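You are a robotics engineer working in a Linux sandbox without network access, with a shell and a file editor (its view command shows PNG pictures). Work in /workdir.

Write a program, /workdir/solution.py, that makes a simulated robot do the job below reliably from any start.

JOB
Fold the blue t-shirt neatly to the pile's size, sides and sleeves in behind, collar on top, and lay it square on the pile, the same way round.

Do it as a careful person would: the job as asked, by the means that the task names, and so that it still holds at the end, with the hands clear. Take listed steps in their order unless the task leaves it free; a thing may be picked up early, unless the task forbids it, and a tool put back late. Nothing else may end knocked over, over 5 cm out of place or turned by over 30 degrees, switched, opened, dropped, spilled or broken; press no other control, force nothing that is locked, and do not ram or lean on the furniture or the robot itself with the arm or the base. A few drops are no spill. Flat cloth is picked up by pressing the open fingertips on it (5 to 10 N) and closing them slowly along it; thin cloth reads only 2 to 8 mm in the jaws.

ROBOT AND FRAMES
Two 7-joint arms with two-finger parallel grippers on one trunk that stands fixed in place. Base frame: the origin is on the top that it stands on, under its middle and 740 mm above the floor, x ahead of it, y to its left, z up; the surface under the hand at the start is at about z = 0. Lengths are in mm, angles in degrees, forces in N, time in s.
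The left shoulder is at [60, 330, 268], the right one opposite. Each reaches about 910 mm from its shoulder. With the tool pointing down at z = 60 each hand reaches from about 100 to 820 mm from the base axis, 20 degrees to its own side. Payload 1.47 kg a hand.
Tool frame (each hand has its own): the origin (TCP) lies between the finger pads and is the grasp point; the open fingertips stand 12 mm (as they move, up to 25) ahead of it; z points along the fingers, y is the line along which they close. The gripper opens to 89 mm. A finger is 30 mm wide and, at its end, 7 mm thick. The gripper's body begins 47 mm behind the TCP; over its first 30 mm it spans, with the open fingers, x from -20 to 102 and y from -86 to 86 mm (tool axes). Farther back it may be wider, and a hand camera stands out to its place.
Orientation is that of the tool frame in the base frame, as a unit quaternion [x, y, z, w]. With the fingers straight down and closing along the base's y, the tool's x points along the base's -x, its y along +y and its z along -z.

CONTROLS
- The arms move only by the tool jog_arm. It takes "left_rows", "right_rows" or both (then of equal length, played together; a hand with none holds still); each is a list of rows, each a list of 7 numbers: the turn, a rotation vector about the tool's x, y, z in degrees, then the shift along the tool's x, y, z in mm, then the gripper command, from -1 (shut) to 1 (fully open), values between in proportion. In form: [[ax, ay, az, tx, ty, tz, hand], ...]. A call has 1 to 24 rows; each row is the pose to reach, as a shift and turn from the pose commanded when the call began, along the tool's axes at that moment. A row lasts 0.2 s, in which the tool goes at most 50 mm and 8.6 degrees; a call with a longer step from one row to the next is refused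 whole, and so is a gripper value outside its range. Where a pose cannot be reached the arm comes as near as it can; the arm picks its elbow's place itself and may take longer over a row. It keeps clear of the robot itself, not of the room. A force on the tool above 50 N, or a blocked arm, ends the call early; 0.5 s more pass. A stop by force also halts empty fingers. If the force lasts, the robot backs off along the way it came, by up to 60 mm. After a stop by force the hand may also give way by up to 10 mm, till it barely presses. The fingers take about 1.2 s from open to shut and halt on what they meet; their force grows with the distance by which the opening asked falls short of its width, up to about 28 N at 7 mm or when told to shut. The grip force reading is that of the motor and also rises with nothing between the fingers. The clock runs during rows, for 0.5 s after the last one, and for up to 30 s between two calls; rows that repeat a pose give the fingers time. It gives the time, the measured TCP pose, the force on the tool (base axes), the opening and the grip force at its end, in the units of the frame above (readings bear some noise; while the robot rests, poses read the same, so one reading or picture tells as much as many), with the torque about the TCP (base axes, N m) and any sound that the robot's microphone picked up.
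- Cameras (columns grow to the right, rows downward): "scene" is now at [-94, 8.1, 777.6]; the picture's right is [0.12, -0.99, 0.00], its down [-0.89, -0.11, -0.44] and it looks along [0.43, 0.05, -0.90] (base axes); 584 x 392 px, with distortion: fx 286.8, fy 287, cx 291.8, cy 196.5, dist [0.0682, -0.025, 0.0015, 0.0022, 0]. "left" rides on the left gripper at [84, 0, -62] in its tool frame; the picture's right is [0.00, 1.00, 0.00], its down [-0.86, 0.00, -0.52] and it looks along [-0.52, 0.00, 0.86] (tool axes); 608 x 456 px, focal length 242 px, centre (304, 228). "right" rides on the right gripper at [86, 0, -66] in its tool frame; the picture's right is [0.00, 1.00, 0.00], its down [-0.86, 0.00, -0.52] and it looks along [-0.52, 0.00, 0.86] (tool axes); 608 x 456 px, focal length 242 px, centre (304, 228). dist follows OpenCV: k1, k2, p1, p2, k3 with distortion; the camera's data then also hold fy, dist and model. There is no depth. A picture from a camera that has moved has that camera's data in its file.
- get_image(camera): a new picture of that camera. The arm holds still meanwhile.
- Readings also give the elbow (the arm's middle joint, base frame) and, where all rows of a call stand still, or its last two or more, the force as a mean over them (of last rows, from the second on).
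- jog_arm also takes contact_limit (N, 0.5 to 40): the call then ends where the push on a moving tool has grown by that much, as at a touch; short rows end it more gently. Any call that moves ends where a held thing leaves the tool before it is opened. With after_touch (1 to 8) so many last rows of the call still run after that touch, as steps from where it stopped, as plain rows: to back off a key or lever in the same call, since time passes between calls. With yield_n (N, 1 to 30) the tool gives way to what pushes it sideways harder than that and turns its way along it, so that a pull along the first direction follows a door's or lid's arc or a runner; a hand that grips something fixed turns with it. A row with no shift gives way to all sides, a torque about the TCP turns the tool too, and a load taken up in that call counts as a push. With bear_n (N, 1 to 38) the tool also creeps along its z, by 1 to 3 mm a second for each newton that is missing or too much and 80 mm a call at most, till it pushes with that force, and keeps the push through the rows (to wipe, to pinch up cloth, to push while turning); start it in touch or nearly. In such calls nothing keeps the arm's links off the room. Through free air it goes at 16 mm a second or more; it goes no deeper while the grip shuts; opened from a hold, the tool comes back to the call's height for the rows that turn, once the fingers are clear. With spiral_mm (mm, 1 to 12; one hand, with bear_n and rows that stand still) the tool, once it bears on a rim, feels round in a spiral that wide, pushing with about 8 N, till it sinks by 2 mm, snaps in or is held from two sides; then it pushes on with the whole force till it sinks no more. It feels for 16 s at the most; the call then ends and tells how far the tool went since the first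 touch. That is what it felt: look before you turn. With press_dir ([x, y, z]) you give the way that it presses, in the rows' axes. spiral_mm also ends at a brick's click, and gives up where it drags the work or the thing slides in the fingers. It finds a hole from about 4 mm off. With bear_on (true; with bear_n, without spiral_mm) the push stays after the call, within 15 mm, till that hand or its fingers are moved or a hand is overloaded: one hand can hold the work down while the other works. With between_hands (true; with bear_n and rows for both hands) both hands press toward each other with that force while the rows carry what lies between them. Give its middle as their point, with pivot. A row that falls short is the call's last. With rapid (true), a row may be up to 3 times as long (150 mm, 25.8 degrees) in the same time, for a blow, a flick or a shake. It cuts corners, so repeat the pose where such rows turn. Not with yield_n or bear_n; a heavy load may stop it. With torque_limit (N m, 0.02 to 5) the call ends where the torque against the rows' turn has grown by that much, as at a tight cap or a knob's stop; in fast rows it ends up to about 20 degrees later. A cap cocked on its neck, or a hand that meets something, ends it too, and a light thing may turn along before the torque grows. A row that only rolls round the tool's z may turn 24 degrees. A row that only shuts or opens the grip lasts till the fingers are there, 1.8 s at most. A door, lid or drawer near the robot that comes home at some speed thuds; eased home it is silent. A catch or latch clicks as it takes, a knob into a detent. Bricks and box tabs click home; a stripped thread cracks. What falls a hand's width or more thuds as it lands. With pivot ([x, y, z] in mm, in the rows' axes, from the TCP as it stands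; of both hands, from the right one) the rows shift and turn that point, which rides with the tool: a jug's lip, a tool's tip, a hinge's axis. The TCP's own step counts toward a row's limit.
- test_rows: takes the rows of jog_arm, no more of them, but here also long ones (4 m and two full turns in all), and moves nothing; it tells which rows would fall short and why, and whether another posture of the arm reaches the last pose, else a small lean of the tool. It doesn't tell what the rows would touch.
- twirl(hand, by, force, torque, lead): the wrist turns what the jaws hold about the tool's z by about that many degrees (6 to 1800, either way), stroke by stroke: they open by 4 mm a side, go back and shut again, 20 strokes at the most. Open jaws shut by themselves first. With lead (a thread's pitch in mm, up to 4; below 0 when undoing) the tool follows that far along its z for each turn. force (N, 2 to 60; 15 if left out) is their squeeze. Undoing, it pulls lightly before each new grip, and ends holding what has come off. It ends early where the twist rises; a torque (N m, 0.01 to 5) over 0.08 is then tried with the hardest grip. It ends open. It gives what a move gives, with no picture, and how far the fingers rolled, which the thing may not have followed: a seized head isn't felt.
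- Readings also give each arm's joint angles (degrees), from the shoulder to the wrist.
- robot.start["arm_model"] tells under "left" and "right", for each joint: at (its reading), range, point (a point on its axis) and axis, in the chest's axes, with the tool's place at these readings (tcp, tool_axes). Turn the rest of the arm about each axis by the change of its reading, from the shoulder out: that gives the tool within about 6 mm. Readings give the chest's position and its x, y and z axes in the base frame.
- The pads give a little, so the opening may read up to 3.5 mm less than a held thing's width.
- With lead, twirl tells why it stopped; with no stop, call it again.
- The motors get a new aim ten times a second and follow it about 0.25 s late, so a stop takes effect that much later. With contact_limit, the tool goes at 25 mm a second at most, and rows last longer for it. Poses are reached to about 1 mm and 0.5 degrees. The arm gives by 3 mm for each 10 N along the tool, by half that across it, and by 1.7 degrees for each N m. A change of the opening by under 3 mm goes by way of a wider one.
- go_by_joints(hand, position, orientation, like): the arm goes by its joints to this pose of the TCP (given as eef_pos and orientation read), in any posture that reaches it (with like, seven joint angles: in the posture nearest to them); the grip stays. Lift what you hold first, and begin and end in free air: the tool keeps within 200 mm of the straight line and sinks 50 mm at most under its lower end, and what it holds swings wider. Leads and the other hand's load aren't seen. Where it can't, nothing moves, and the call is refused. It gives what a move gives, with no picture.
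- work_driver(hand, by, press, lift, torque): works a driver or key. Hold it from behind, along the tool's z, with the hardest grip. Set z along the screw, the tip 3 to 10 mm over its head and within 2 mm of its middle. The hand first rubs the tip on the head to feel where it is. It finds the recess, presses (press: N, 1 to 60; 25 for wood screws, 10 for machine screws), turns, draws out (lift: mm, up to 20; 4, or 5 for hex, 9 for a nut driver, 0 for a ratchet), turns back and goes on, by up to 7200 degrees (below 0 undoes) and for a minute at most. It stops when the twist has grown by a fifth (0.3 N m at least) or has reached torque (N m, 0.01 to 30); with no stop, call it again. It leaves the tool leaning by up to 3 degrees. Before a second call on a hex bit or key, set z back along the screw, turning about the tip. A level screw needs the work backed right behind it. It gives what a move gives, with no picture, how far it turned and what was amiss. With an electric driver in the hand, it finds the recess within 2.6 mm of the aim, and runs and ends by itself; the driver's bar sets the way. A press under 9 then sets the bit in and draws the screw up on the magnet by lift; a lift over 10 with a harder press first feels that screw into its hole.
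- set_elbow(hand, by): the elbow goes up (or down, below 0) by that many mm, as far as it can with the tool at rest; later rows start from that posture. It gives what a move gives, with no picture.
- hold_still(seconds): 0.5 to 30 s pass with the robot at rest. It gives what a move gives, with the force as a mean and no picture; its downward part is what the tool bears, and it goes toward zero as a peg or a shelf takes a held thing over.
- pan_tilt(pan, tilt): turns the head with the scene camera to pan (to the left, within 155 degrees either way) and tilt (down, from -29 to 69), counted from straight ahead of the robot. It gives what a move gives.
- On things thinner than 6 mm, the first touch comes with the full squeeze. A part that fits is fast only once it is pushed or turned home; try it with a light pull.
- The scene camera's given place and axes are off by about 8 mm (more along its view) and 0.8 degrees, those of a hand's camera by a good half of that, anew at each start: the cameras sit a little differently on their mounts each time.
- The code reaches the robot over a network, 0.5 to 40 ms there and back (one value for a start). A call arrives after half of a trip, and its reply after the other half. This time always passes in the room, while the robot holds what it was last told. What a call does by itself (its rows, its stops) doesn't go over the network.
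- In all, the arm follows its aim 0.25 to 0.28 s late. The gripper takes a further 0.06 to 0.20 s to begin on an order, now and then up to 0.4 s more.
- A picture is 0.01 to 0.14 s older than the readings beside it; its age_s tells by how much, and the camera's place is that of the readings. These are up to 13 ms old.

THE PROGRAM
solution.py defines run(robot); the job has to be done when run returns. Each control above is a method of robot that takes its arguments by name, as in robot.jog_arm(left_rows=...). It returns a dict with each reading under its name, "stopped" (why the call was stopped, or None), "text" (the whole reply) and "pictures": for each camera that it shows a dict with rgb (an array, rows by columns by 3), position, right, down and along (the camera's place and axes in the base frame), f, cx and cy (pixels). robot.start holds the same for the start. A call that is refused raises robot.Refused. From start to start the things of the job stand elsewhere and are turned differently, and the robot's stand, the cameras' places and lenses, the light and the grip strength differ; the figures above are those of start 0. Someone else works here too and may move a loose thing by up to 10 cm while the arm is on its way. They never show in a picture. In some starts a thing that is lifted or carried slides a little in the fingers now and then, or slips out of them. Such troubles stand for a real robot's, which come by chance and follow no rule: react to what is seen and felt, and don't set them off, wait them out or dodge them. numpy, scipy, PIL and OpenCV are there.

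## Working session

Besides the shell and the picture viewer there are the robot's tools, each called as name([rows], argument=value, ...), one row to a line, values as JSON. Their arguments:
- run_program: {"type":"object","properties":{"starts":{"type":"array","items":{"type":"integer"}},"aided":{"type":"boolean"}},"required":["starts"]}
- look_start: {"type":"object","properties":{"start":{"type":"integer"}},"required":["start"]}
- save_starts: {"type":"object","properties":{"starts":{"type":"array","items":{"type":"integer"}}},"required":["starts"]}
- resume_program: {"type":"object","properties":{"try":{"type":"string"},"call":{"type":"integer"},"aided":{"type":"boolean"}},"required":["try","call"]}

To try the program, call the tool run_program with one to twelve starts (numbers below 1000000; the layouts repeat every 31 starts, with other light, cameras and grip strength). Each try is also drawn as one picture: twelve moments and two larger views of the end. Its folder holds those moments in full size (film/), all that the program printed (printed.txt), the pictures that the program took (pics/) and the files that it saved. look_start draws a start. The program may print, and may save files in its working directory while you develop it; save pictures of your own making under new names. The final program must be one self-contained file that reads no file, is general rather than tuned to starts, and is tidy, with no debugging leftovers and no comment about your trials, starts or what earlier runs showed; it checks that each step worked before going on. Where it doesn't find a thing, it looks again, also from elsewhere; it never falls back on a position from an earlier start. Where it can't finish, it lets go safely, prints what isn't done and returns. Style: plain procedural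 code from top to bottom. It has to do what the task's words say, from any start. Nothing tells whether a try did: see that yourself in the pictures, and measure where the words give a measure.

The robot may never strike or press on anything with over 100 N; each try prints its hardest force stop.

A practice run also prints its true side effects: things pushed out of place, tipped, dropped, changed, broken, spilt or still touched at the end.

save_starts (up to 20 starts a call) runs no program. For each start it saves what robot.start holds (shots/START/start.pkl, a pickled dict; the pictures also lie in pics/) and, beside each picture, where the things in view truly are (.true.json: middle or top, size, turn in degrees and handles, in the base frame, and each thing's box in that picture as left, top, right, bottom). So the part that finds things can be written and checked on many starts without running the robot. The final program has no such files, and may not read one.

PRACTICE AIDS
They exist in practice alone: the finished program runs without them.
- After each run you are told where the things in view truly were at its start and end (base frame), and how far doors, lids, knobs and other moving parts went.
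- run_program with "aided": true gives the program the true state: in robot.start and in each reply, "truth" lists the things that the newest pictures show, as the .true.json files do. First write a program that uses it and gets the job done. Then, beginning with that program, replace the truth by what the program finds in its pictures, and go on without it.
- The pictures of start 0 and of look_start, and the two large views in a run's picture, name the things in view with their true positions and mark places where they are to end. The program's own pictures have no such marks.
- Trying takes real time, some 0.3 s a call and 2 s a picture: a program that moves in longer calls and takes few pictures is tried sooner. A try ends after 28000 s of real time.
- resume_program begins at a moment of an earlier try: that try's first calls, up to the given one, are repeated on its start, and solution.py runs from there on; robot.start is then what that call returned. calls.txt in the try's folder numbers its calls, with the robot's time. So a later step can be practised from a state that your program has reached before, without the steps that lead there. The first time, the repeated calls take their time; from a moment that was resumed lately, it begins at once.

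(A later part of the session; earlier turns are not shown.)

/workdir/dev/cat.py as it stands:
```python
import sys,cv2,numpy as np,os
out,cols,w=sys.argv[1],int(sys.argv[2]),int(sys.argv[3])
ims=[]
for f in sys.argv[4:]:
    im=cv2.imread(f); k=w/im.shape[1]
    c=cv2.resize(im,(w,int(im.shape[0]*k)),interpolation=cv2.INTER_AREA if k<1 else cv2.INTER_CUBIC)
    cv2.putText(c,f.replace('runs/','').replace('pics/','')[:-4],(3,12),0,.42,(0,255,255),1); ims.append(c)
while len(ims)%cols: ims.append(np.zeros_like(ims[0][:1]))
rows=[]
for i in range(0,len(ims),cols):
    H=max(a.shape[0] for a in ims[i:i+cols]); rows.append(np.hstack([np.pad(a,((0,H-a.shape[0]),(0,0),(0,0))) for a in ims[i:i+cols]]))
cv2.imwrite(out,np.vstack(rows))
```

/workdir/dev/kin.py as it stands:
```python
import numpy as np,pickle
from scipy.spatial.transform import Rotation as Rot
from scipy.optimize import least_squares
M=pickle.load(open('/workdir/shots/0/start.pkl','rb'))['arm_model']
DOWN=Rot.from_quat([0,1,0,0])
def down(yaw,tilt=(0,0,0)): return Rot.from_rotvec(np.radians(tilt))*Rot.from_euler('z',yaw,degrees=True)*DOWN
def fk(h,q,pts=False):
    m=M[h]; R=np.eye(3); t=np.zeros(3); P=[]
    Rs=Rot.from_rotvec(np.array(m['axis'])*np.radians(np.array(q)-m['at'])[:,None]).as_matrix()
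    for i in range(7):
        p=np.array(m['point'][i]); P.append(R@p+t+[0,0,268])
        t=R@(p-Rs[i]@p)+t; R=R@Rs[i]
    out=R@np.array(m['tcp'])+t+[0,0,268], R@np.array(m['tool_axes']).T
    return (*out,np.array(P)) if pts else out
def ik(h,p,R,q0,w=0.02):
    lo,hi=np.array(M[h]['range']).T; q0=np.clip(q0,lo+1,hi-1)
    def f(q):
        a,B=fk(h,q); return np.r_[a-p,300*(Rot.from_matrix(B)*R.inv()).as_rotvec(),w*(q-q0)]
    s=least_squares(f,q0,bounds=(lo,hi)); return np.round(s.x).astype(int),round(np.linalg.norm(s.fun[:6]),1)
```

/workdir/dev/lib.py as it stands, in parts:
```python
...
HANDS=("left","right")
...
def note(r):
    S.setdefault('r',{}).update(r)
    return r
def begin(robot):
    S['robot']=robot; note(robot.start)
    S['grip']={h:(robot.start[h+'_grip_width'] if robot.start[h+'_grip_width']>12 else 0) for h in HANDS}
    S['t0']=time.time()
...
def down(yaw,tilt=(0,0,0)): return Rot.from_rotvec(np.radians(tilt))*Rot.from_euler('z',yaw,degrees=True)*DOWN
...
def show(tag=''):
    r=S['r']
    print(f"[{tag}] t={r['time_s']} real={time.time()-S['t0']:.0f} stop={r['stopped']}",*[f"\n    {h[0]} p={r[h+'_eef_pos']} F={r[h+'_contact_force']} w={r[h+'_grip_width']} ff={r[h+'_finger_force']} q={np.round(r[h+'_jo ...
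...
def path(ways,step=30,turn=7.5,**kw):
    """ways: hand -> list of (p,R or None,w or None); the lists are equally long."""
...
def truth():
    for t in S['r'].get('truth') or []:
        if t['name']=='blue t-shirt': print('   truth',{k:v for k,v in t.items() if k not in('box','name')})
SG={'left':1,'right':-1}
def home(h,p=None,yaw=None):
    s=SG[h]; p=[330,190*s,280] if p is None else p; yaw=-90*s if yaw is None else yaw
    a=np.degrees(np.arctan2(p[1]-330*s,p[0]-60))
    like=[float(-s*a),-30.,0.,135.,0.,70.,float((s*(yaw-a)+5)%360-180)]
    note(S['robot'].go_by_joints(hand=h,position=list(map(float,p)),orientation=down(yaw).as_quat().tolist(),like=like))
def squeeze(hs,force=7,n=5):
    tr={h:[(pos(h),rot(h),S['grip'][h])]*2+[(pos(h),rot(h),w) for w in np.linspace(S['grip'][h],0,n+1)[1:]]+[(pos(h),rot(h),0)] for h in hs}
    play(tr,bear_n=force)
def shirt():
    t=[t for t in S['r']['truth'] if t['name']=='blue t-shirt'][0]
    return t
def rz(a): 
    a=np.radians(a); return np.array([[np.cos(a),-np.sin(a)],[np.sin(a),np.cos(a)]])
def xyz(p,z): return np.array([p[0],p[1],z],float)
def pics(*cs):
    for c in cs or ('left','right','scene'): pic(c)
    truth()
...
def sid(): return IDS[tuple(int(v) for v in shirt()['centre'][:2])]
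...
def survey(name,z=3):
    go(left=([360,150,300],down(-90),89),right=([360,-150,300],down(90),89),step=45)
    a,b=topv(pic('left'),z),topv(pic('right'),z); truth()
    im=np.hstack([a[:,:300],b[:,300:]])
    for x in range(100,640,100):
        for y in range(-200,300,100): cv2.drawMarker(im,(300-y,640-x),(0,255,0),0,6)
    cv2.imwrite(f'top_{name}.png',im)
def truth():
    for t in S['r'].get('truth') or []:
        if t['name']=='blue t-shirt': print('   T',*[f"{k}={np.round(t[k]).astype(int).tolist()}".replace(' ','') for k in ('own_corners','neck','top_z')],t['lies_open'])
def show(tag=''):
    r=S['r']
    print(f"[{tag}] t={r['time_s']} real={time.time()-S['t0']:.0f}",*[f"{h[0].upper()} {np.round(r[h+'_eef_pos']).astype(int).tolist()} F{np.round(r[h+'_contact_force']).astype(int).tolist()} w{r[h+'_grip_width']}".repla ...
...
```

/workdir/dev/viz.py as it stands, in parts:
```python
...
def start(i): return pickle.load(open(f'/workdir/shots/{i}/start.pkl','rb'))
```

View /workdir/m1.png

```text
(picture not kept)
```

```bash
cd /workdir; cat >> dev/lib.py <<'EOF'
def frame():
    t=shirt(); c=np.array(t['own_corners'])[:,:2]; hem=(c[0]+c[1])/2; d=np.array(t['neck'][:2])-hem
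    a=np.degrees(np.arctan2(d[1],d[0]))
    return a,(lambda v,u: hem+rz(a)@[v,u])
def pinch(T,op=40,force=7,z=33):
    path({h:[(xyz(p,z+35),down(y),op),(xyz(p,z),)] for h,(p,y) in T.items()},step=40)
    squeeze(T,n=3,force=force); show('pinch')
def both(f,**kw): return path({h:f(SG[h]) for h in HANDS},**kw)
EOF
cat > dev/e4.py <<'EOF'
def run(robot):
    begin(robot)
    mode,u,slack={0:('s',140,0),1:('s',140,7),2:('s',128,0),3:('s',155,5),4:('h',135,0),5:('h',135,0),8:('h',120,0),9:('h',120,0)}[sid()]
    a,P=frame()
    home('left'); home('right')
    note(robot.pan_tilt(pan=0,tilt=64))
    us=u if mode=='s' else 120
    v=398-(us-50)*.54-13
    pinch({h:(P(v,us*SG[h]),a-90*SG[h]) for h in HANDS})
    if mode=='s':
        both(lambda s:[(xyz(P(v-30,u*s),120),),([380,u*s,300],down(-90*s)),([470,u*s,410],),([590,u*s,410],down(-90*s,(0,-15,0)))],step=25)
        w=u-slack
        both(lambda s:[([590,w*s,v+25],),([520,w*s,v-35],down(-90*s,(0,-20,0))),([370,w*s,150],),([280,w*s,60],down(-90*s,(0,-15,0))),([215,w*s,31],down(-90*s))],step=20); show('laid'); truth()
        both(lambda s:[(None,None,20),([200,w*s,31],),([160,w*s,31],),([160,w*s,70],),([220,w*s,150],)],step=12); survey('flip')
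    else:
        both(lambda s:[(xyz(P(v,us*s),110),),([430,us*s,130],down(-90*s)),([555,us*s,40],),([560,us*s,32],)],step=20); show('dragged')
        both(lambda s:[(None,None,20),([575,us*s,31],),([590,us*s,31],),([570,us*s,100],)],step=12); survey('drag')
        a,P=frame()
        pinch({h:(P(13,u*SG[h]),a-90*SG[h]) for h in HANDS})
        both(lambda s:[([250,u*s,130],down(-90*s)),([300,u*s,330],),([220,u*s,440],),([170,u*s,440],)],step=25); pics('scene')
        both(lambda s:[([170,u*s,410],),([240,u*s,350],),([400,u*s,180],down(-90*s,(0,15,0))),([510,u*s,60],),([560,u*s,31],down(-90*s,(0,10,0)))],step=20); show('laid'); truth()
        both(lambda s:[(None,None,20),([570,u*s,31],down(-90*s)),([590,u*s,31],),([570,u*s,100],)],step=12); survey('flip')
EOF
cat dev/lib.py dev/e4.py > solution.py
```

```text
(no output)
```

run_program(starts=[0,1,2,3,4,5,8,9], aided=true)

```text
start 0: the program ran to its end; ended at 42 s after 12 calls; force stops 0; side effects: none; picture: runs/008_start0/film.png
truly, at the start (base frame, mm): blue t-shirt middle [307.0, -30.0, 2.0], its own corners (two of the hem, then the upper outer ends) [[95.0, 112.0, 2.0], [109.0, -189.0, 2.0], [418.0, -255.0, 3.0], [398.0, 205.0, 3.0]], the middle of its top edge [487.0, -22.0, 2.0], 100% lying open; folded blue t-shirt middle [287.0, 383.0, 51.0], turned -90.0 degrees; folded blue t-shirt middle [282.0, 384.0, 30.0], turned -89.0 degrees; folded blue t-shirt middle [288.0, 378.0, 10.0], turned -91.0 degrees
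truly, at the end (base frame, mm): blue t-shirt middle [297.0, 5.0, 3.0], its own corners (two of the hem, then the upper outer ends) [[492.0, 163.0, 2.0], [505.0, -134.0, 5.0], [203.0, -221.0, 8.0], [207.0, 179.0, 1.0]], the middle of its top edge [127.0, -2.0, 2.0], 100% lying open; folded blue t-shirt middle [287.0, 383.0, 51.0], turned -90.0 degrees; folded blue t-shirt middle [282.0, 384.0, 30.0], turned -89.0 degrees; folded blue t-shirt middle [288.0, 378.0, 10.0], turned -91.0 degrees
[pinch] t=22.9 real=75 L [432,112,27] F[-1,-2,6] w3.9 R [447,-167,27] F[-2,0,8] w4.0
[laid] t=35.3 real=161 L [214,139,33] F[1,0,0] w3.9 R [214,-142,30] F[-1,1,2] w4.0
   T own_corners=[[523,152,2],[524,-144,4],[226,-222,11],[240,176,1]] neck=[253,1,11] top_z=41 0.87
   T own_corners=[[492,163,2],[505,-134,5],[203,-221,8],[207,179,1]] neck=[127,-2,2] top_z=22 1.0

start 1: the program ran to its end; ended at 41 s after 12 calls; force stops 0; side effects: none; picture: runs/008_start1/film.png
truly, at the start (base frame, mm): blue t-shirt middle [316.0, -35.0, 2.0], its own corners (two of the hem, then the upper outer ends) [[94.0, 89.0, 2.0], [131.0, -210.0, 3.0], [444.0, -251.0, 3.0], [387.0, 205.0, 3.0]], the middle of its top edge [495.0, -13.0, 2.0], 100% lying open; folded blue t-shirt middle [287.0, 383.0, 51.0], turned -90.0 degrees; folded blue t-shirt middle [282.0, 384.0, 30.0], turned -89.0 degrees; folded blue t-shirt middle [288.0, 378.0, 10.0], turned -91.0 degrees
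truly, at the end (base frame, mm): blue t-shirt middle [322.0, 1.0, 4.0], its own corners (two of the hem, then the upper outer ends) [[521.0, 152.0, 2.0], [522.0, -146.0, 9.0], [246.0, -192.0, 1.0], [223.0, 218.0, 6.0]], the middle of its top edge [152.0, -2.0, 2.0], 98% lying open; folded blue t-shirt middle [287.0, 383.0, 51.0], turned -90.0 degrees; folded blue t-shirt middle [282.0, 384.0, 30.0], turned -89.0 degrees; folded blue t-shirt middle [288.0, 378.0, 10.0], turned -91.0 degrees
[pinch] t=22.4 real=76 L [429,119,27] F[-1,0,8] w3.2 R [463,-157,27] F[0,0,8] w4.7
[laid] t=34.8 real=160 L [215,132,32] F[0,0,1] w3.1 R [215,-133,32] F[-1,0,1] w4.2
   T own_corners=[[524,153,2],[526,-145,9],[255,-188,1],[237,211,6]] neck=[264,-1,6] top_z=27 0.83
   T own_corners=[[521,152,2],[522,-146,9],[246,-192,1],[223,218,6]] neck=[152,-2,2] top_z=22 0.98

start 2: the program ran to its end; ended at 41 s after 12 calls; force stops 0; side effects: none; picture: runs/008_start2/film.png
truly, at the start (base frame, mm): blue t-shirt middle [260.0, -2.0, 2.0], its own corners (two of the hem, then the upper outer ends) [[52.0, 145.0, 2.0], [58.0, -156.0, 2.0], [365.0, -230.0, 3.0], [357.0, 230.0, 3.0]], the middle of its top edge [440.0, 1.0, 2.0], 100% lying open; folded blue t-shirt middle [287.0, 383.0, 51.0], turned -90.0 degrees; folded blue t-shirt middle [282.0, 384.0, 30.0], turned -89.0 degrees; folded blue t-shirt middle [288.0, 378.0, 10.0], turned -91.0 degrees
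truly, at the end (base frame, mm): blue t-shirt middle [331.0, -3.0, 4.0], its own corners (two of the hem, then the upper outer ends) [[534.0, 142.0, 2.0], [526.0, -154.0, 9.0], [242.0, -201.0, 1.0], [263.0, 199.0, 4.0]], the middle of its top edge [157.0, -1.0, 2.0], 97% lying open; folded blue t-shirt middle [287.0, 383.0, 51.0], turned -90.0 degrees; folded blue t-shirt middle [282.0, 384.0, 30.0], turned -89.0 degrees; folded blue t-shirt middle [288.0, 378.0, 10.0], turned -91.0 degrees
[pinch] t=22.1 real=70 L [399,129,27] F[-2,0,9] w3.0 R [400,-126,27] F[-2,0,6] w3.2
[laid] t=34.2 real=159 L [216,127,31] F[0,0,2] w3.0 R [213,-128,33] F[1,0,0] w3.2
   T own_corners=[[535,142,2],[527,-153,10],[257,-194,1],[276,191,2]] neck=[247,-1,14] top_z=39 0.86
   T own_corners=[[534,142,2],[526,-154,9],[242,-201,1],[263,199,4]] neck=[157,-1,2] top_z=25 0.97

start 3: the program ran to its end; ended at 43 s after 12 calls; force stops 0; side effects: none; picture: runs/008_start3/film.png
truly, at the start (base frame, mm): blue t-shirt middle [328.0, -22.0, 2.0], its own corners (two of the hem, then the upper outer ends) [[153.0, 163.0, 2.0], [99.0, -133.0, 2.0], [385.0, -266.0, 3.0], [469.0, 186.0, 3.0]], the middle of its top edge [505.0, -54.0, 2.0], 100% lying open; folded blue t-shirt middle [287.0, 383.0, 51.0], turned -90.0 degrees; folded blue t-shirt middle [282.0, 384.0, 30.0], turned -89.0 degrees; folded blue t-shirt middle [288.0, 378.0, 10.0], turned -91.0 degrees
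truly, at the end (base frame, mm): blue t-shirt middle [316.0, 0.0, 3.0], its own corners (two of the hem, then the upper outer ends) [[518.0, 150.0, 2.0], [518.0, -147.0, 7.0], [215.0, -220.0, 11.0], [213.0, 221.0, 8.0]], the middle of its top edge [142.0, -1.0, 2.0], 100% lying open; folded blue t-shirt middle [287.0, 383.0, 51.0], turned -90.0 degrees; folded blue t-shirt middle [282.0, 384.0, 30.0], turned -89.0 degrees; folded blue t-shirt middle [288.0, 378.0, 10.0], turned -91.0 degrees
[pinch] t=23.0 real=80 L [477,108,27] F[-2,0,7] w3.8 R [423,-196,27] F[-1,1,7] w3.9
[laid] t=35.5 real=170 L [215,149,31] F[0,0,0] w3.8 R [215,-152,31] F[1,1,0] w3.9
   T own_corners=[[518,150,2],[518,-147,6],[238,-215,14],[223,219,12]] neck=[267,-2,6] top_z=28 0.85
   T own_corners=[[518,150,2],[518,-147,7],[215,-220,11],[213,221,8]] neck=[142,-1,2] top_z=15 1.0

start 4: the program ran to its end; ended at 59 s after 20 calls; force stops 0; side effects: none; picture: runs/008_start4/film.png
truly, at the start (base frame, mm): blue t-shirt middle [254.0, -27.0, 2.0], its own corners (two of the hem, then the upper outer ends) [[35.0, 103.0, 2.0], [65.0, -196.0, 2.0], [377.0, -246.0, 3.0], [332.0, 212.0, 3.0]], the middle of its top edge [433.0, -9.0, 2.0], 100% lying open; folded blue t-shirt middle [287.0, 383.0, 51.0], turned -90.0 degrees; folded blue t-shirt middle [282.0, 384.0, 30.0], turned -89.0 degrees; folded blue t-shirt middle [288.0, 378.0, 10.0], turned -91.0 degrees
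truly, at the end (base frame, mm): blue t-shirt middle [377.0, -2.0, 5.0], its own corners (two of the hem, then the upper outer ends) [[569.0, 142.0, 11.0], [581.0, -146.0, 10.0], [281.0, -201.0, 1.0], [275.0, 216.0, 3.0]], the middle of its top edge [202.0, -6.0, 7.0], 97% lying open; folded blue t-shirt middle [287.0, 383.0, 51.0], turned -90.0 degrees; folded blue t-shirt middle [282.0, 384.0, 30.0], turned -89.0 degrees; folded blue t-shirt middle [288.0, 378.0, 10.0], turned -91.0 degrees
[pinch] t=22.8 real=81 L [383,108,27] F[0,-1,6] w4.0 R [404,-130,27] F[-1,0,7] w4.3
[dragged] t=26.7 real=115 L [559,119,30] F[-1,-2,0] w3.8 R [559,-121,28] F[0,2,2] w4.0
   T own_corners=[[246,154,2],[241,-147,2],[540,-229,2],[553,223,6]] neck=[600,-2,1] top_z=21 1.0
[pinch] t=41.9 real=191 L [261,135,27] F[2,-1,7] w2.6 R [253,-134,27] F[1,0,7] w3.9
   T own_corners=[[167,151,410],[168,-145,411],[128,-167,105],[121,148,105]] neck=[153,-1,47] top_z=422 0.14
[laid] t=54.2 real=257 L [561,134,33] F[-1,1,0] w2.6 R [560,-138,33] F[-1,0,1] w3.9
   T own_corners=[[556,149,8],[555,-149,9],[281,-201,1],[275,216,3]] neck=[202,-6,7] top_z=32 0.92
   T own_corners=[[569,142,11],[581,-146,10],[281,-201,1],[275,216,3]] neck=[202,-6,7] top_z=32 0.97

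start 5: the program ran to its end; ended at 60 s after 20 calls; force stops 0; side effects: none; picture: runs/008_start5/film.png
truly, at the start (base frame, mm): blue t-shirt middle [323.0, -63.0, 2.0], its own corners (two of the hem, then the upper outer ends) [[100.0, 60.0, 2.0], [139.0, -239.0, 3.0], [452.0, -279.0, 3.0], [394.0, 178.0, 3.0]], the middle of its top edge [501.0, -41.0, 2.0], 100% lying open; folded blue t-shirt middle [287.0, 383.0, 51.0], turned -90.0 degrees; folded blue t-shirt middle [282.0, 384.0, 30.0], turned -89.0 degrees; folded blue t-shirt middle [288.0, 378.0, 10.0], turned -91.0 degrees
truly, at the end (base frame, mm): blue t-shirt middle [401.0, -8.0, 4.0], its own corners (two of the hem, then the upper outer ends) [[586.0, 145.0, 12.0], [586.0, -134.0, 16.0], [306.0, -225.0, 4.0], [274.0, 162.0, 2.0]], the middle of its top edge [224.0, -12.0, 2.0], 97% lying open; folded blue t-shirt middle [287.0, 383.0, 51.0], turned -90.0 degrees; folded blue t-shirt middle [282.0, 384.0, 30.0], turned -89.0 degrees; folded blue t-shirt middle [288.0, 378.0, 10.0], turned -91.0 degrees
[pinch] t=18.8 real=45 L [448,70,27] F[0,-2,7] w3.8 R [479,-166,27] F[-2,0,7] w3.0
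[dragged] t=23.0 real=116 L [558,121,29] F[0,-2,2] w3.7 R [560,-120,28] F[0,1,1] w3.0
   T own_corners=[[230,151,2],[234,-150,2],[534,-219,2],[532,229,3]] neck=[608,2,2] top_z=13 1.0
[pinch] t=39.0 real=196 L [249,134,27] F[1,0,9] w3.4 R [248,-132,27] F[2,1,6] w4.5
   T own_corners=[[169,147,419],[167,-146,413],[123,-170,117],[138,168,118]] neck=[125,1,65] top_z=425 0.15
[laid] t=52.4 real=309 L [558,133,31] F[-1,-1,4] w3.4 R [560,-136,32] F[-1,0,1] w3.3
   T own_corners=[[554,145,11],[554,-149,6],[285,-216,4],[267,161,1]] neck=[212,-4,2] top_z=29 0.89
   T own_corners=[[586,145,12],[586,-134,16],[306,-225,4],[274,162,2]] neck=[224,-12,2] top_z=29 0.97

start 8: the program ran to its end; ended at 63 s after 20 calls; force stops 0; side effects: none; picture: runs/008_start8/film.png
truly, at the start (base frame, mm): blue t-shirt middle [251.0, -33.0, 2.0], its own corners (two of the hem, then the upper outer ends) [[74.0, 150.0, 2.0], [23.0, -146.0, 3.0], [311.0, -277.0, 3.0], [389.0, 177.0, 3.0]], the middle of its top edge [428.0, -63.0, 2.0], 100% lying open; folded blue t-shirt middle [287.0, 383.0, 51.0], turned -90.0 degrees; folded blue t-shirt middle [282.0, 384.0, 30.0], turned -89.0 degrees; folded blue t-shirt middle [288.0, 378.0, 10.0], turned -91.0 degrees
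truly, at the end (base frame, mm): blue t-shirt middle [377.0, -20.0, 6.0], its own corners (two of the hem, then the upper outer ends) [[590.0, 78.0, 13.0], [496.0, -173.0, 14.0], [292.0, -185.0, 1.0], [296.0, 172.0, 1.0]], the middle of its top edge [206.0, -12.0, 2.0], 86% lying open; folded blue t-shirt middle [287.0, 383.0, 51.0], turned -90.0 degrees; folded blue t-shirt middle [282.0, 384.0, 30.0], turned -89.0 degrees; folded blue t-shirt middle [288.0, 378.0, 10.0], turned -91.0 degrees
[pinch] t=22.9 real=89 L [412,60,27] F[-1,1,6] w3.6 R [371,-176,27] F[0,-1,6] w3.3
[dragged] t=27.3 real=167 L [560,120,30] F[-1,0,3] w3.4 R [560,-121,28] F[-2,0,6] w3.3
   T own_corners=[[248,163,2],[239,-138,2],[541,-224,2],[532,147,1]] neck=[624,1,2] top_z=26 0.97
[pinch] t=44.4 real=243 L [260,131,27] F[-1,1,7] w4.6 R [256,-111,27] F[2,1,8] w4.9
   T own_corners=[[171,149,406],[166,-143,418],[124,-168,119],[149,161,99]] neck=[153,-19,52] top_z=421 0.13
[laid] t=56.6 real=387 L [557,121,34] F[-1,0,4] w2.7 R [558,-120,34] F[-1,0,0] w4.9
   T own_corners=[[553,150,3],[550,-142,17],[292,-184,1],[276,170,1]] neck=[204,-14,3] top_z=34 0.9
   T own_corners=[[590,78,13],[496,-173,14],[292,-185,1],[296,172,1]] neck=[206,-12,2] top_z=34 0.86

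start 9: the program ran to its end; ended at 65 s after 20 calls; force stops 0; side effects: none; picture: runs/008_start9/film.png
truly, at the start (base frame, mm): blue t-shirt middle [334.0, -50.0, 2.0], its own corners (two of the hem, then the upper outer ends) [[123.0, 93.0, 2.0], [135.0, -208.0, 2.0], [443.0, -276.0, 3.0], [426.0, 184.0, 3.0]], the middle of its top edge [514.0, -43.0, 2.0], 100% lying open; folded blue t-shirt middle [287.0, 383.0, 51.0], turned -90.0 degrees; folded blue t-shirt middle [282.0, 384.0, 30.0], turned -89.0 degrees; folded blue t-shirt middle [288.0, 378.0, 10.0], turned -91.0 degrees
truly, at the end (base frame, mm): blue t-shirt middle [361.0, 17.0, 6.0], its own corners (two of the hem, then the upper outer ends) [[365.0, 181.0, 23.0], [558.0, -34.0, 13.0], [277.0, -204.0, 4.0], [284.0, 204.0, 1.0]], the middle of its top edge [205.0, 9.0, 2.0], 75% lying open; folded blue t-shirt middle [287.0, 383.0, 51.0], turned -90.0 degrees; folded blue t-shirt middle [282.0, 384.0, 30.0], turned -89.0 degrees; folded blue t-shirt middle [288.0, 378.0, 10.0], turned -91.0 degrees
[pinch] t=23.0 real=86 L [472,76,27] F[0,0,7] w4.4 R [482,-164,27] F[-1,0,8] w3.2
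[dragged] t=27.2 real=145 L [559,121,28] F[0,0,0] w4.0 R [559,-121,28] F[0,0,0] w3.2
   T own_corners=[[233,153,2],[232,-149,2],[529,-221,1],[538,226,3]] neck=[611,-1,2] top_z=13 1.0
[pinch] t=46.8 real=242 L [246,121,27] F[0,0,7] w4.2 R [245,-116,27] F[1,1,6] w4.3
   T own_corners=[[158,142,422],[162,-147,415],[130,-163,108],[120,166,119]] neck=[148,10,55] top_z=426 0.13
[laid] t=59.2 real=372 L [561,121,31] F[0,0,2] w4.1 R [561,-120,32] F[0,0,1] w4.3
   T own_corners=[[547,145,16],[549,-148,12],[266,-199,3],[284,203,1]] neck=[204,10,2] top_z=31 0.92
   T own_corners=[[365,181,23],[558,-34,13],[277,-204,4],[284,204,1]] neck=[205,9,2] top_z=31 0.75
```

```bash
cd /workdir; python3 dev/cat.py m1.png 4 400 runs/008*/top_flip.png runs/008*/top_drag.png
```

```text
(no output)
```

View /workdir/m1.png

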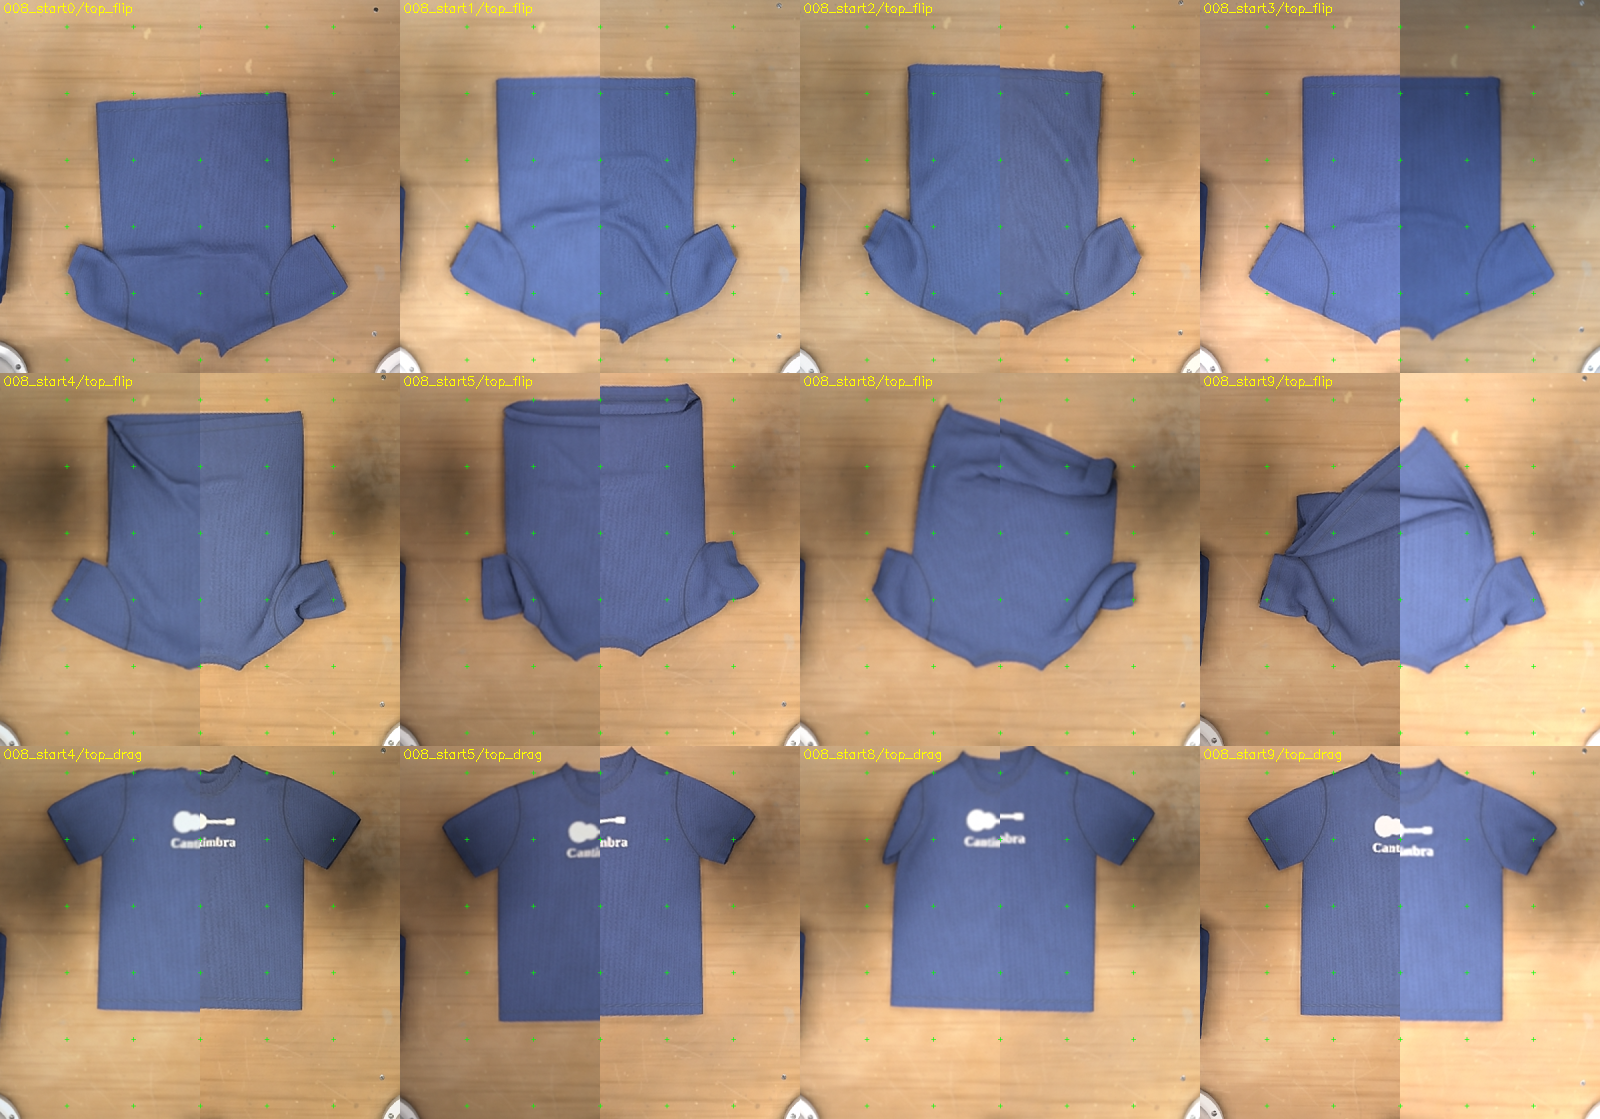

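```bash
cd /workdir; cat > dev/clear.py <<'EOF'
import sys; sys.path.insert(0,'/workdir/dev')
from kin import *
SG={'left':1,'right':-1}
def solve(h,p,yaw,tilt=(0,0,0)):
    s=SG[h]; a=np.degrees(np.arctan2(p[1]-330*s,p[0]-60))
    j7=(s*(yaw-a)+5)%360-180
    return ik(h,np.array(p,float),down(yaw,tilt),np.array([-s*a,0,0,130,0,50,j7]))
def balls(h,q):
    t,R,P=fk(h,q,1); m=M[h]
    Rs=Rot.from_rotvec(np.array(m['axis'])*np.radians(np.array(q)-m['at'])[:,None]).as_matrix()
    A=Rs[0]@Rs[1]@Rs[2]@Rs[3]; a5=A@np.array(m['axis'][4]); 
    if a5@(P[3]-P[4])<0: a5=-a5
    segs=[(P[0]-[0,0,268],P[0],62),(P[0],P[2],55),(P[2],P[3],55),(P[3],P[4]+a5*300,55),(P[4]+a5*300,P[4],50),(P[4],t-R[:,2]*270,55),(t-R[:,2]*270,t-R[:,2]*90,45)]
    B=[np.r_[a+(b-a)*k,r] for a,b,r in segs for k in np.linspace(0,1,9)]
    B+=[np.r_[t+R@[x,y,z],r] for x,y,z,r in [(85,0,-70,25),(45,0,-90,25),(0,45,-60,20),(0,-45,-60,20)]]
    return np.array(B)
def clear(L,R):
    (ql,el),(qr,er)=solve('left',*L),solve('right',*R)
    a,b=balls('left',ql),balls('right',qr)
    d=(np.linalg.norm(a[:,None,:3]-b[None,:,:3],axis=2)-a[:,None,3]-b[None,:,3]).min()
    return f"gap{d:4.0f} e{max(el,er):2.0f} j4 {ql[3]},{qr[3]} j7 {ql[6]},{qr[6]}"
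def rz(a): 
    a=np.radians(a); return np.array([[np.cos(a),-np.sin(a)],[np.sin(a),np.cos(a)]])
if __name__=='__main__':
    for r in (200,210,220): print(r,solve('left',[60+r,330,27],180))
    for th,c in [(0,(360,0)),(-30,(345,-10)),(-45,(335,-20)),(-60,(340,-30)),(-90,(355,-20))]:
        P=lambda v,u,z=27:[*(np.array(c)+rz(th)@[200-v,u]),z]
        print('theta',th)
        for s in (1,-1):
            for nm,us,uh in (('grab',210,135),('lay',-15,55)):
                A,B=P(290,s*us),P(25,s*uh)
                L,R=(A,B) if th or s==1 else (B,A)
                print('  side',s,nm,np.round(L[:2]),np.round(R[:2]),clear((L,th),(R,th+180 if th else 0)))
        for nm,v,z,u in (('hang',-30,350,155),('laid',310,27,155),('wipe',365,27,155),('half0',365,27,65),('half1',35,35,65)):
            L,R=P(v,u,z),P(v,-u,z); print('  ',nm,np.round(L[:2]),np.round(R[:2]),clear((L,th-90),(R,th+90)))
EOF
python3 dev/clear.py
```

```text
200 (array([-22, -31,  39, 181,  40,  30, -23]), np.float64(0.1))
210 (array([  1, -25,  -1, 181,  -1,  24,   1]), np.float64(0.0))
220 (array([  1, -22,  -1, 179,  -1,  23,   1]), np.float64(0.0))
theta 0
  side 1 grab [270. 210.] [535. 135.] gap 124 e 0 j4 175,73 j7 -150,-135
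  side 1 lay [270. -15.] [535.  55.] gap  54 e 0 j4 143,92 j7 -121,-141
  side -1 grab [ 535. -135.] [ 270. -210.] gap 127 e 0 j4 73,175 j7 -135,-150
  side -1 lay [535. -55.] [270.  15.] gap  54 e 0 j4 92,143 j7 -141,-121
   hang [590. 155.] [ 590. -155.] gap 206 e 0 j4 75,75 j7 108,108
   laid [250. 155.] [ 250. -155.] gap 205 e 0 j4 172,172 j7 133,133
   wipe [195. 155.] [ 195. -155.] gap 201 e 0 j4 179,179 j7 143,143
   half0 [195.  65.] [195. -65.] gap  19 e 0 j4 164,164 j7 153,153
   half1 [525.  65.] [525. -65.] gap  14 e 0 j4 113,113 j7 120,120
theta -30
  side 1 grab [372. 217.] [564.  19.] gap 160 e 0 j4 157,91 j7 170,65
  side 1 lay [260.  22.] [524. -50.] gap 108 e 0 j4 150,111 j7 -153,62
  side -1 grab [ 162. -147.] [ 429. -214.] gap  84 e 0 j4 125,146 j7 -132,48
  side -1 lay [275.  48.] [ 469. -145.] gap 151 e 0 j4 153,133 j7 -157,55
   hang [622.   9.] [ 467. -259.] gap 198 e 8 j4 23,110 j7 90,130
   laid [327. 179.] [172. -89.] gap 196 e 0 j4 162,170 j7 89,-175
   wipe [280. 207.] [125. -62.] gap 198 e 0 j4 173,168 j7 90,-163
   half0 [235. 129.] [170.  16.] gap  19 e 0 j4 170,151 j7 109,-168
   half1 [520. -36.] [ 455. -149.] gap  14 e 0 j4 99,136 j7 99,145
theta -45
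  side 1 grab [420. 192.] [554. -48.] gap 164 e 0 j4 147,104 j7 156,75
  side 1 lay [261.  33.] [ 498. -105.] gap 133 e 0 j4 152,124 j7 -169,73
  side -1 grab [ 123. -105.] [ 363. -239.] gap 112 e 0 j4 135,160 j7 -143,62
  side -1 lay [282.  54.] [ 420. -183.] gap 158 e 0 j4 153,146 j7 -174,67
   hang [607. -73.] [ 388. -292.] gap 207 e29 j4 23,124 j7 81,142
   laid [367. 167.] [148. -52.] gap 186 e 0 j4 154,165 j7 73,-152
   wipe [328. 206.] [109. -13.] gap 184 e 0 j4 165,160 j7 70,-144
   half0 [264. 143.] [172.  51.] gap  22 e 0 j4 168,144 j7 88,-151
   half1 [498. -91.] [ 406. -183.] gap  23 e 0 j4 93,149 j7 89,158
theta -60
  side 1 grab [477. 153.] [ 544. -114.] gap 165 e 0 j4 132,114 j7 143,85
  side 1 lay [282.  40.] [ 475. -154.] gap 148 e 0 j4 151,133 j7 173,83
  side -1 grab [113. -57.] [ 311. -249.] gap 143 e 0 j4 146,171 j7 -158,78
  side -1 lay [308.  55.] [ 380. -209.] gap 166 e 0 j4 150,155 j7 168,81
   hang [ 589. -152.] [ 321. -307.] gap 192 e53 j4 23,132 j7 72,156
   laid [419. 143.] [151. -12.] gap 165 e 0 j4 143,158 j7 58,-136
   wipe [392. 190.] [123.  35.] gap 163 e 0 j4 152,150 j7 53,-130
   half0 [314. 145.] [201.  80.] gap  11 e 0 j4 161,137 j7 66,-139
   half1 [ 479. -140.] [ 366. -205.] gap  15 e 0 j4 86,158 j7 79,172
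theta -90
  side 1 grab [565.  70.] [ 490. -195.] gap 166 e 0 j4 105,133 j7 118,108
  side 1 lay [340.  70.] [ 410. -195.] gap 163 e 0 j4 147,149 j7 133,111
  side -1 grab [145.  70.] [ 220. -195.] gap 167 e 0 j4 169,181 j7 162,135
  side -1 lay [370.  70.] [ 300. -195.] gap 165 e 0 j4 143,168 j7 130,120
   hang [ 510. -250.] [ 200. -250.] gap 147 e66 j4 23,140 j7 52,-149
   laid [510.  90.] [200.  90.] gap 109 e 0 j4 119,135 j7 29,-108
   wipe [510. 145.] [200. 145.] gap  98 e 0 j4 125,123 j7 23,-106
   half0 [420. 145.] [290. 145.] gap -46 e 0 j4 143,115 j7 27,-115
   half1 [ 420. -185.] [ 290. -185.] gap   2 e 0 j4 86,169 j7 55,-147
```

```bash
cd /workdir; cat > dev/lib.py <<'EOF'
import numpy as np, cv2, time
from scipy.spatial.transform import Rotation as Rot
HANDS=("left","right")
SG={'left':1,'right':-1}
DOWN=Rot.from_quat([0,1,0,0])
TIP=25.0
S={}
def note(r):
    S.setdefault('r',{}).update(r)
    return r
def attitude(yaw,pitch=0,roll=0):
    # pitch>0: fingers point ahead (+x); roll>0: fingers point left (+y)
    return Rot.from_rotvec([roll,-pitch,0],degrees=True)*Rot.from_euler('z',yaw,degrees=True)*DOWN
def rot(h): return Rot.from_quat(S['r'][h+'_orientation'])
def tcp(h): return np.array(S['r'][h+'_eef_pos'],float)
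def tip(h): return tcp(h)+TIP*rot(h).apply([0,0,1])
KEYS=('x','y','z','yaw','pitch','roll','w')
def begin(robot):
    S['robot']=robot; note(robot.start); S['t0']=time.time(); S['aim']={}
    for h in HANDS:
        x=rot(h).apply([-1,0,0]); yaw=np.degrees(np.arctan2(x[1],x[0]))
        if SG[h]*yaw<-45: yaw+=360*SG[h]
        w=robot.start[h+'_grip_width']
        S['aim'][h]=np.r_[tip(h),yaw,0,0,w if w>16 else 0]
def row(h,a):
    R0=rot(h); R=attitude(*a[3:6])
    return [*(R0.inv()*R).as_rotvec(degrees=True).tolist(),*R0.inv().apply(a[:3]-TIP*R.apply([0,0,1])-tcp(h)).tolist(),float(np.clip(a[6]/44.5-1,-1,1))]
def show(tag=''):
    r=S['r']
    print(f"[{tag}] t={r['time_s']}",*[f"{h[0].upper()} {np.round(tip(h)).astype(int).tolist()} w{r[h+'_grip_width']}".replace(', ',',') for h in HANDS])
def play(track,**kw):
    n=len(next(iter(track.values())))
    k=int(np.ceil(n/22)); m=int(np.ceil(n/k))
    for i in range(0,n,m):
        r=note(S['robot'].jog_arm(**{h+'_rows':[row(h,a) for a in t[i:i+m]] for h,t in track.items()},**kw))
        for h,t in track.items():
            S['aim'][h]=t[i:i+m][-1].copy()
            err=np.linalg.norm(tip(h)-S['aim'][h][:3])
            if kw or r['stopped'] or err>9:
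                if not kw: print('SHORT',h,np.round(S['aim'][h]).tolist(),np.round(tip(h)).tolist(),np.round(r[h+'_joint angles']).tolist(),r['text'].split('head pan')[-1][20:300])
                S['aim'][h][:3]=tip(h)
        if r['stopped']:
            print('STOPPED',r['stopped']); return False
    return True
def W(p=None,**k):
    if p is not None: k.update(zip('xyz',p))
    return k
def path(ways,step=30,turn=7.5,**kw):
    cur={h:S['aim'][h].copy() for h in ways}
    track={h:[] for h in ways}
    for i in range(len(next(iter(ways.values())))):
        nxt={h:np.array([ways[h][i].get(k,c) for k,c in zip(KEYS,cur[h])],float) for h in ways}
        n=max(1,*[int(np.ceil(max(np.linalg.norm((nxt[h]-cur[h])[:3])/step,np.linalg.norm((nxt[h]-cur[h])[3:6])/turn))) for h in ways])
        for h in ways:
            for k in range(1,n+1): track[h].append(np.r_[(cur[h]+k/n*(nxt[h]-cur[h]))[:6],nxt[h][6]])
        cur=nxt
    return play(track,**kw)
def both(f,**kw): return path({h:f(SG[h]) for h in HANDS},**kw)
def pic(c):
    r=note(S['robot'].get_image(camera=c))
    return r['pictures'][c]
def home(h,p,yaw,pitch=0):
    s=SG[h]; R=attitude(yaw,pitch)
    a=np.degrees(np.arctan2(p[1]-330*s,p[0]-60))
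    like=[float(-s*a),-30.,0.,135.,0.,70.,float((s*(yaw-a)+5)%360-180)]
    note(S['robot'].go_by_joints(hand=h,position=(np.array(p)-TIP*R.apply([0,0,1])).tolist(),orientation=R.as_quat().tolist(),like=like))
    S['aim'][h]=np.r_[p,yaw,pitch,0,S['aim'][h][6]].astype(float)
def unit(a): return np.array([np.cos(np.radians(a)),np.sin(np.radians(a))])
def pinch(T,op=40,force=7,z=8,n=5,stay=True):
    """T: hand -> (point under the inner finger, outward direction, yaw)"""
    path({h:[W([*(p+d*op/2),z+35],yaw=y,pitch=0,roll=0,w=op),W(z=z)] for h,(p,d,y) in T.items()},step=40)
    play({h:[S['aim'][h]]*2 for h in T},bear_n=force)
    tr={}
    for h,(p,d,y) in T.items():
        a=S['aim'][h]
        tr[h]=[a-np.r_[d*op/2*k*stay,0,0,0,0,op*k] for k in [*np.linspace(0,1,n+1)[1:],1,1]]
    play(tr,bear_n=force); show('pinch')
def shirt(): return [t for t in S['r']['truth'] if t['name']=='blue t-shirt'][0]
IDS={(307,-30):0,(316,-35):1,(260,-2):2,(328,-22):3,(254,-27):4,(323,-63):5,(302,-44):6,(315,63):7,(251,-33):8,(334,-50):9,(260,80):10,(315,-101):11}
def sid(): return IDS[tuple(int(v) for v in shirt()['centre'][:2])]
def frame():
    t=shirt(); c=np.array(t['own_corners'])[:,:2]; hem=(c[0]+c[1])/2; d=np.array(t['neck'][:2])-hem
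    a=np.degrees(np.arctan2(d[1],d[0]))
    return a,(lambda v,u: hem+v*unit(a)+u*unit(a+90))
def proj(p,P):
    P=np.asarray(P,float)-np.asarray(p['position'])
    z=P@np.asarray(p['along']); zz=np.maximum(z,1e-3)
    x=P@np.asarray(p['right'])/zz; y=P@np.asarray(p['down'])/zz
    bad=(z<=1)
    return np.where(bad,-10,p['f']*x+p['cx']),np.where(bad,-10,p.get('fy',p['f'])*y+p['cy'])
def topv(p,z=3,x0=120,x1=620,y0=-260,y1=260):
    X,Y=np.meshgrid(np.arange(x1,x0,-1.),np.arange(y1,y0,-1.),indexing='ij')
    u,v=proj(p,np.stack([X,Y,np.full_like(X,z)],-1))
    im=cv2.remap(np.ascontiguousarray(p['rgb'][...,::-1]),u.astype('f4'),v.astype('f4'),cv2.INTER_CUBIC)
    for x in range(0,700,100):
        for y in range(-400,700,100): cv2.drawMarker(im,(y1-y,x1-x),(0,255,0),0,6)
    return im
def survey(name,z=3):
    path({'left':[W([420,60,260],yaw=0,pitch=-22,roll=0,w=89)],'right':[W([420,-230,260],yaw=0,pitch=-22,roll=0,w=89)]},step=45)
    cv2.imwrite(f'top_{name}.png',topv(pic('left'),z)); truth(name)
def truth(tag=''):
    t=shirt(); print('   T',tag,*[f"{np.round(t[k]).astype(int).tolist()}".replace(' ','') for k in ('own_corners','neck','top_z')],t['lies_open'])
def flip(u=155):
    a,P=frame()
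    for h in HANDS: home(h,[380,190*SG[h],250],90*SG[h])
    v=398-(u-50)*.54-33
    pinch({h:(P(v,u*SG[h]),unit(a),a+90*SG[h]) for h in HANDS})
    both(lambda s:[W([*P(v-30,u*s),95]),W([380,u*s,275],yaw=90*s),W([470,u*s,370]),W([600,u*s,370],pitch=15)],step=25)
    w=u-5
    both(lambda s:[W([600,w*s,v+20]),W([540,w*s,v-35],pitch=20),W([400,w*s,130]),W([310,w*s,35],pitch=15),W([255,w*s,6],pitch=0)],step=20)
    both(lambda s:[W(w=20),W(x=240),W(x=200),W(w=40),W(z=45),W(x=240,z=125)],step=12)
EOF
cat > dev/e5.py <<'EOF'
def side(s,tilt,wipe,bite,uf=88):
    t=shirt(); c=np.array(t['own_corners'])[:,:2]
    a,P=S['fr']
    out=unit(a-90*s); ax=unit(a)
    near,far=('left','right') if s==1 else ('right','left')
    tipc=max(c[2:],key=lambda p:s*p[1]); hemc=max(c[:2],key=lambda p:s*p[1])
    G={near:tipc-out*(bite+12)-ax*10, far:hemc+ax*28-out*bite}
    yaw=(a%360)-180
    path({h:[W([*(G[h]+out*20),110],yaw=yaw,pitch=0,w=40)] for h in HANDS},step=40)
    pinch({h:(G[h],out,yaw) for h in HANDS})
    ways={}
    for h in HANDS:
        rho=(G[h]-P(0,0))@out-uf
        ways[h]=[W([*(G[h]-out*(rho-2.5)*(1-np.cos(f))),2+0.7*rho*np.sin(f)+9*f/np.pi],roll=s*tilt*f/np.pi) for f in np.linspace(0,np.pi,13)[1:]]
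    path(ways,step=20); show('over')
    E={h:S['aim'][h][:2].copy() for h in HANDS}
    if wipe: path({h:[W(w=22),W([*(E[h]-out*wipe),10]),W(w=40),W([*(E[h]-out*(wipe+10)),50]),W(z=120,roll=0)] for h in HANDS},step=12)
    else: path({h:[W(w=30,z=16),W([*(E[h]-out*35),35]),W(z=120,roll=0)] for h in HANDS},step=12)
def run(robot):
    begin(robot)
    tilt,wipe,bite={0:(0,35,30),1:(30,35,30),2:(30,0,30),3:(45,0,30),4:(0,35,24),5:(30,35,24),8:(0,0,30),9:(45,35,30)}[sid()]
    flip(); survey('0flip')
    S['fr']=frame()
    side(1,tilt,wipe,bite); survey('1side')
    side(-1,tilt,wipe,bite); survey('2side')
EOF
cat dev/lib.py dev/e5.py > solution.py
```

```text
(no output)
```

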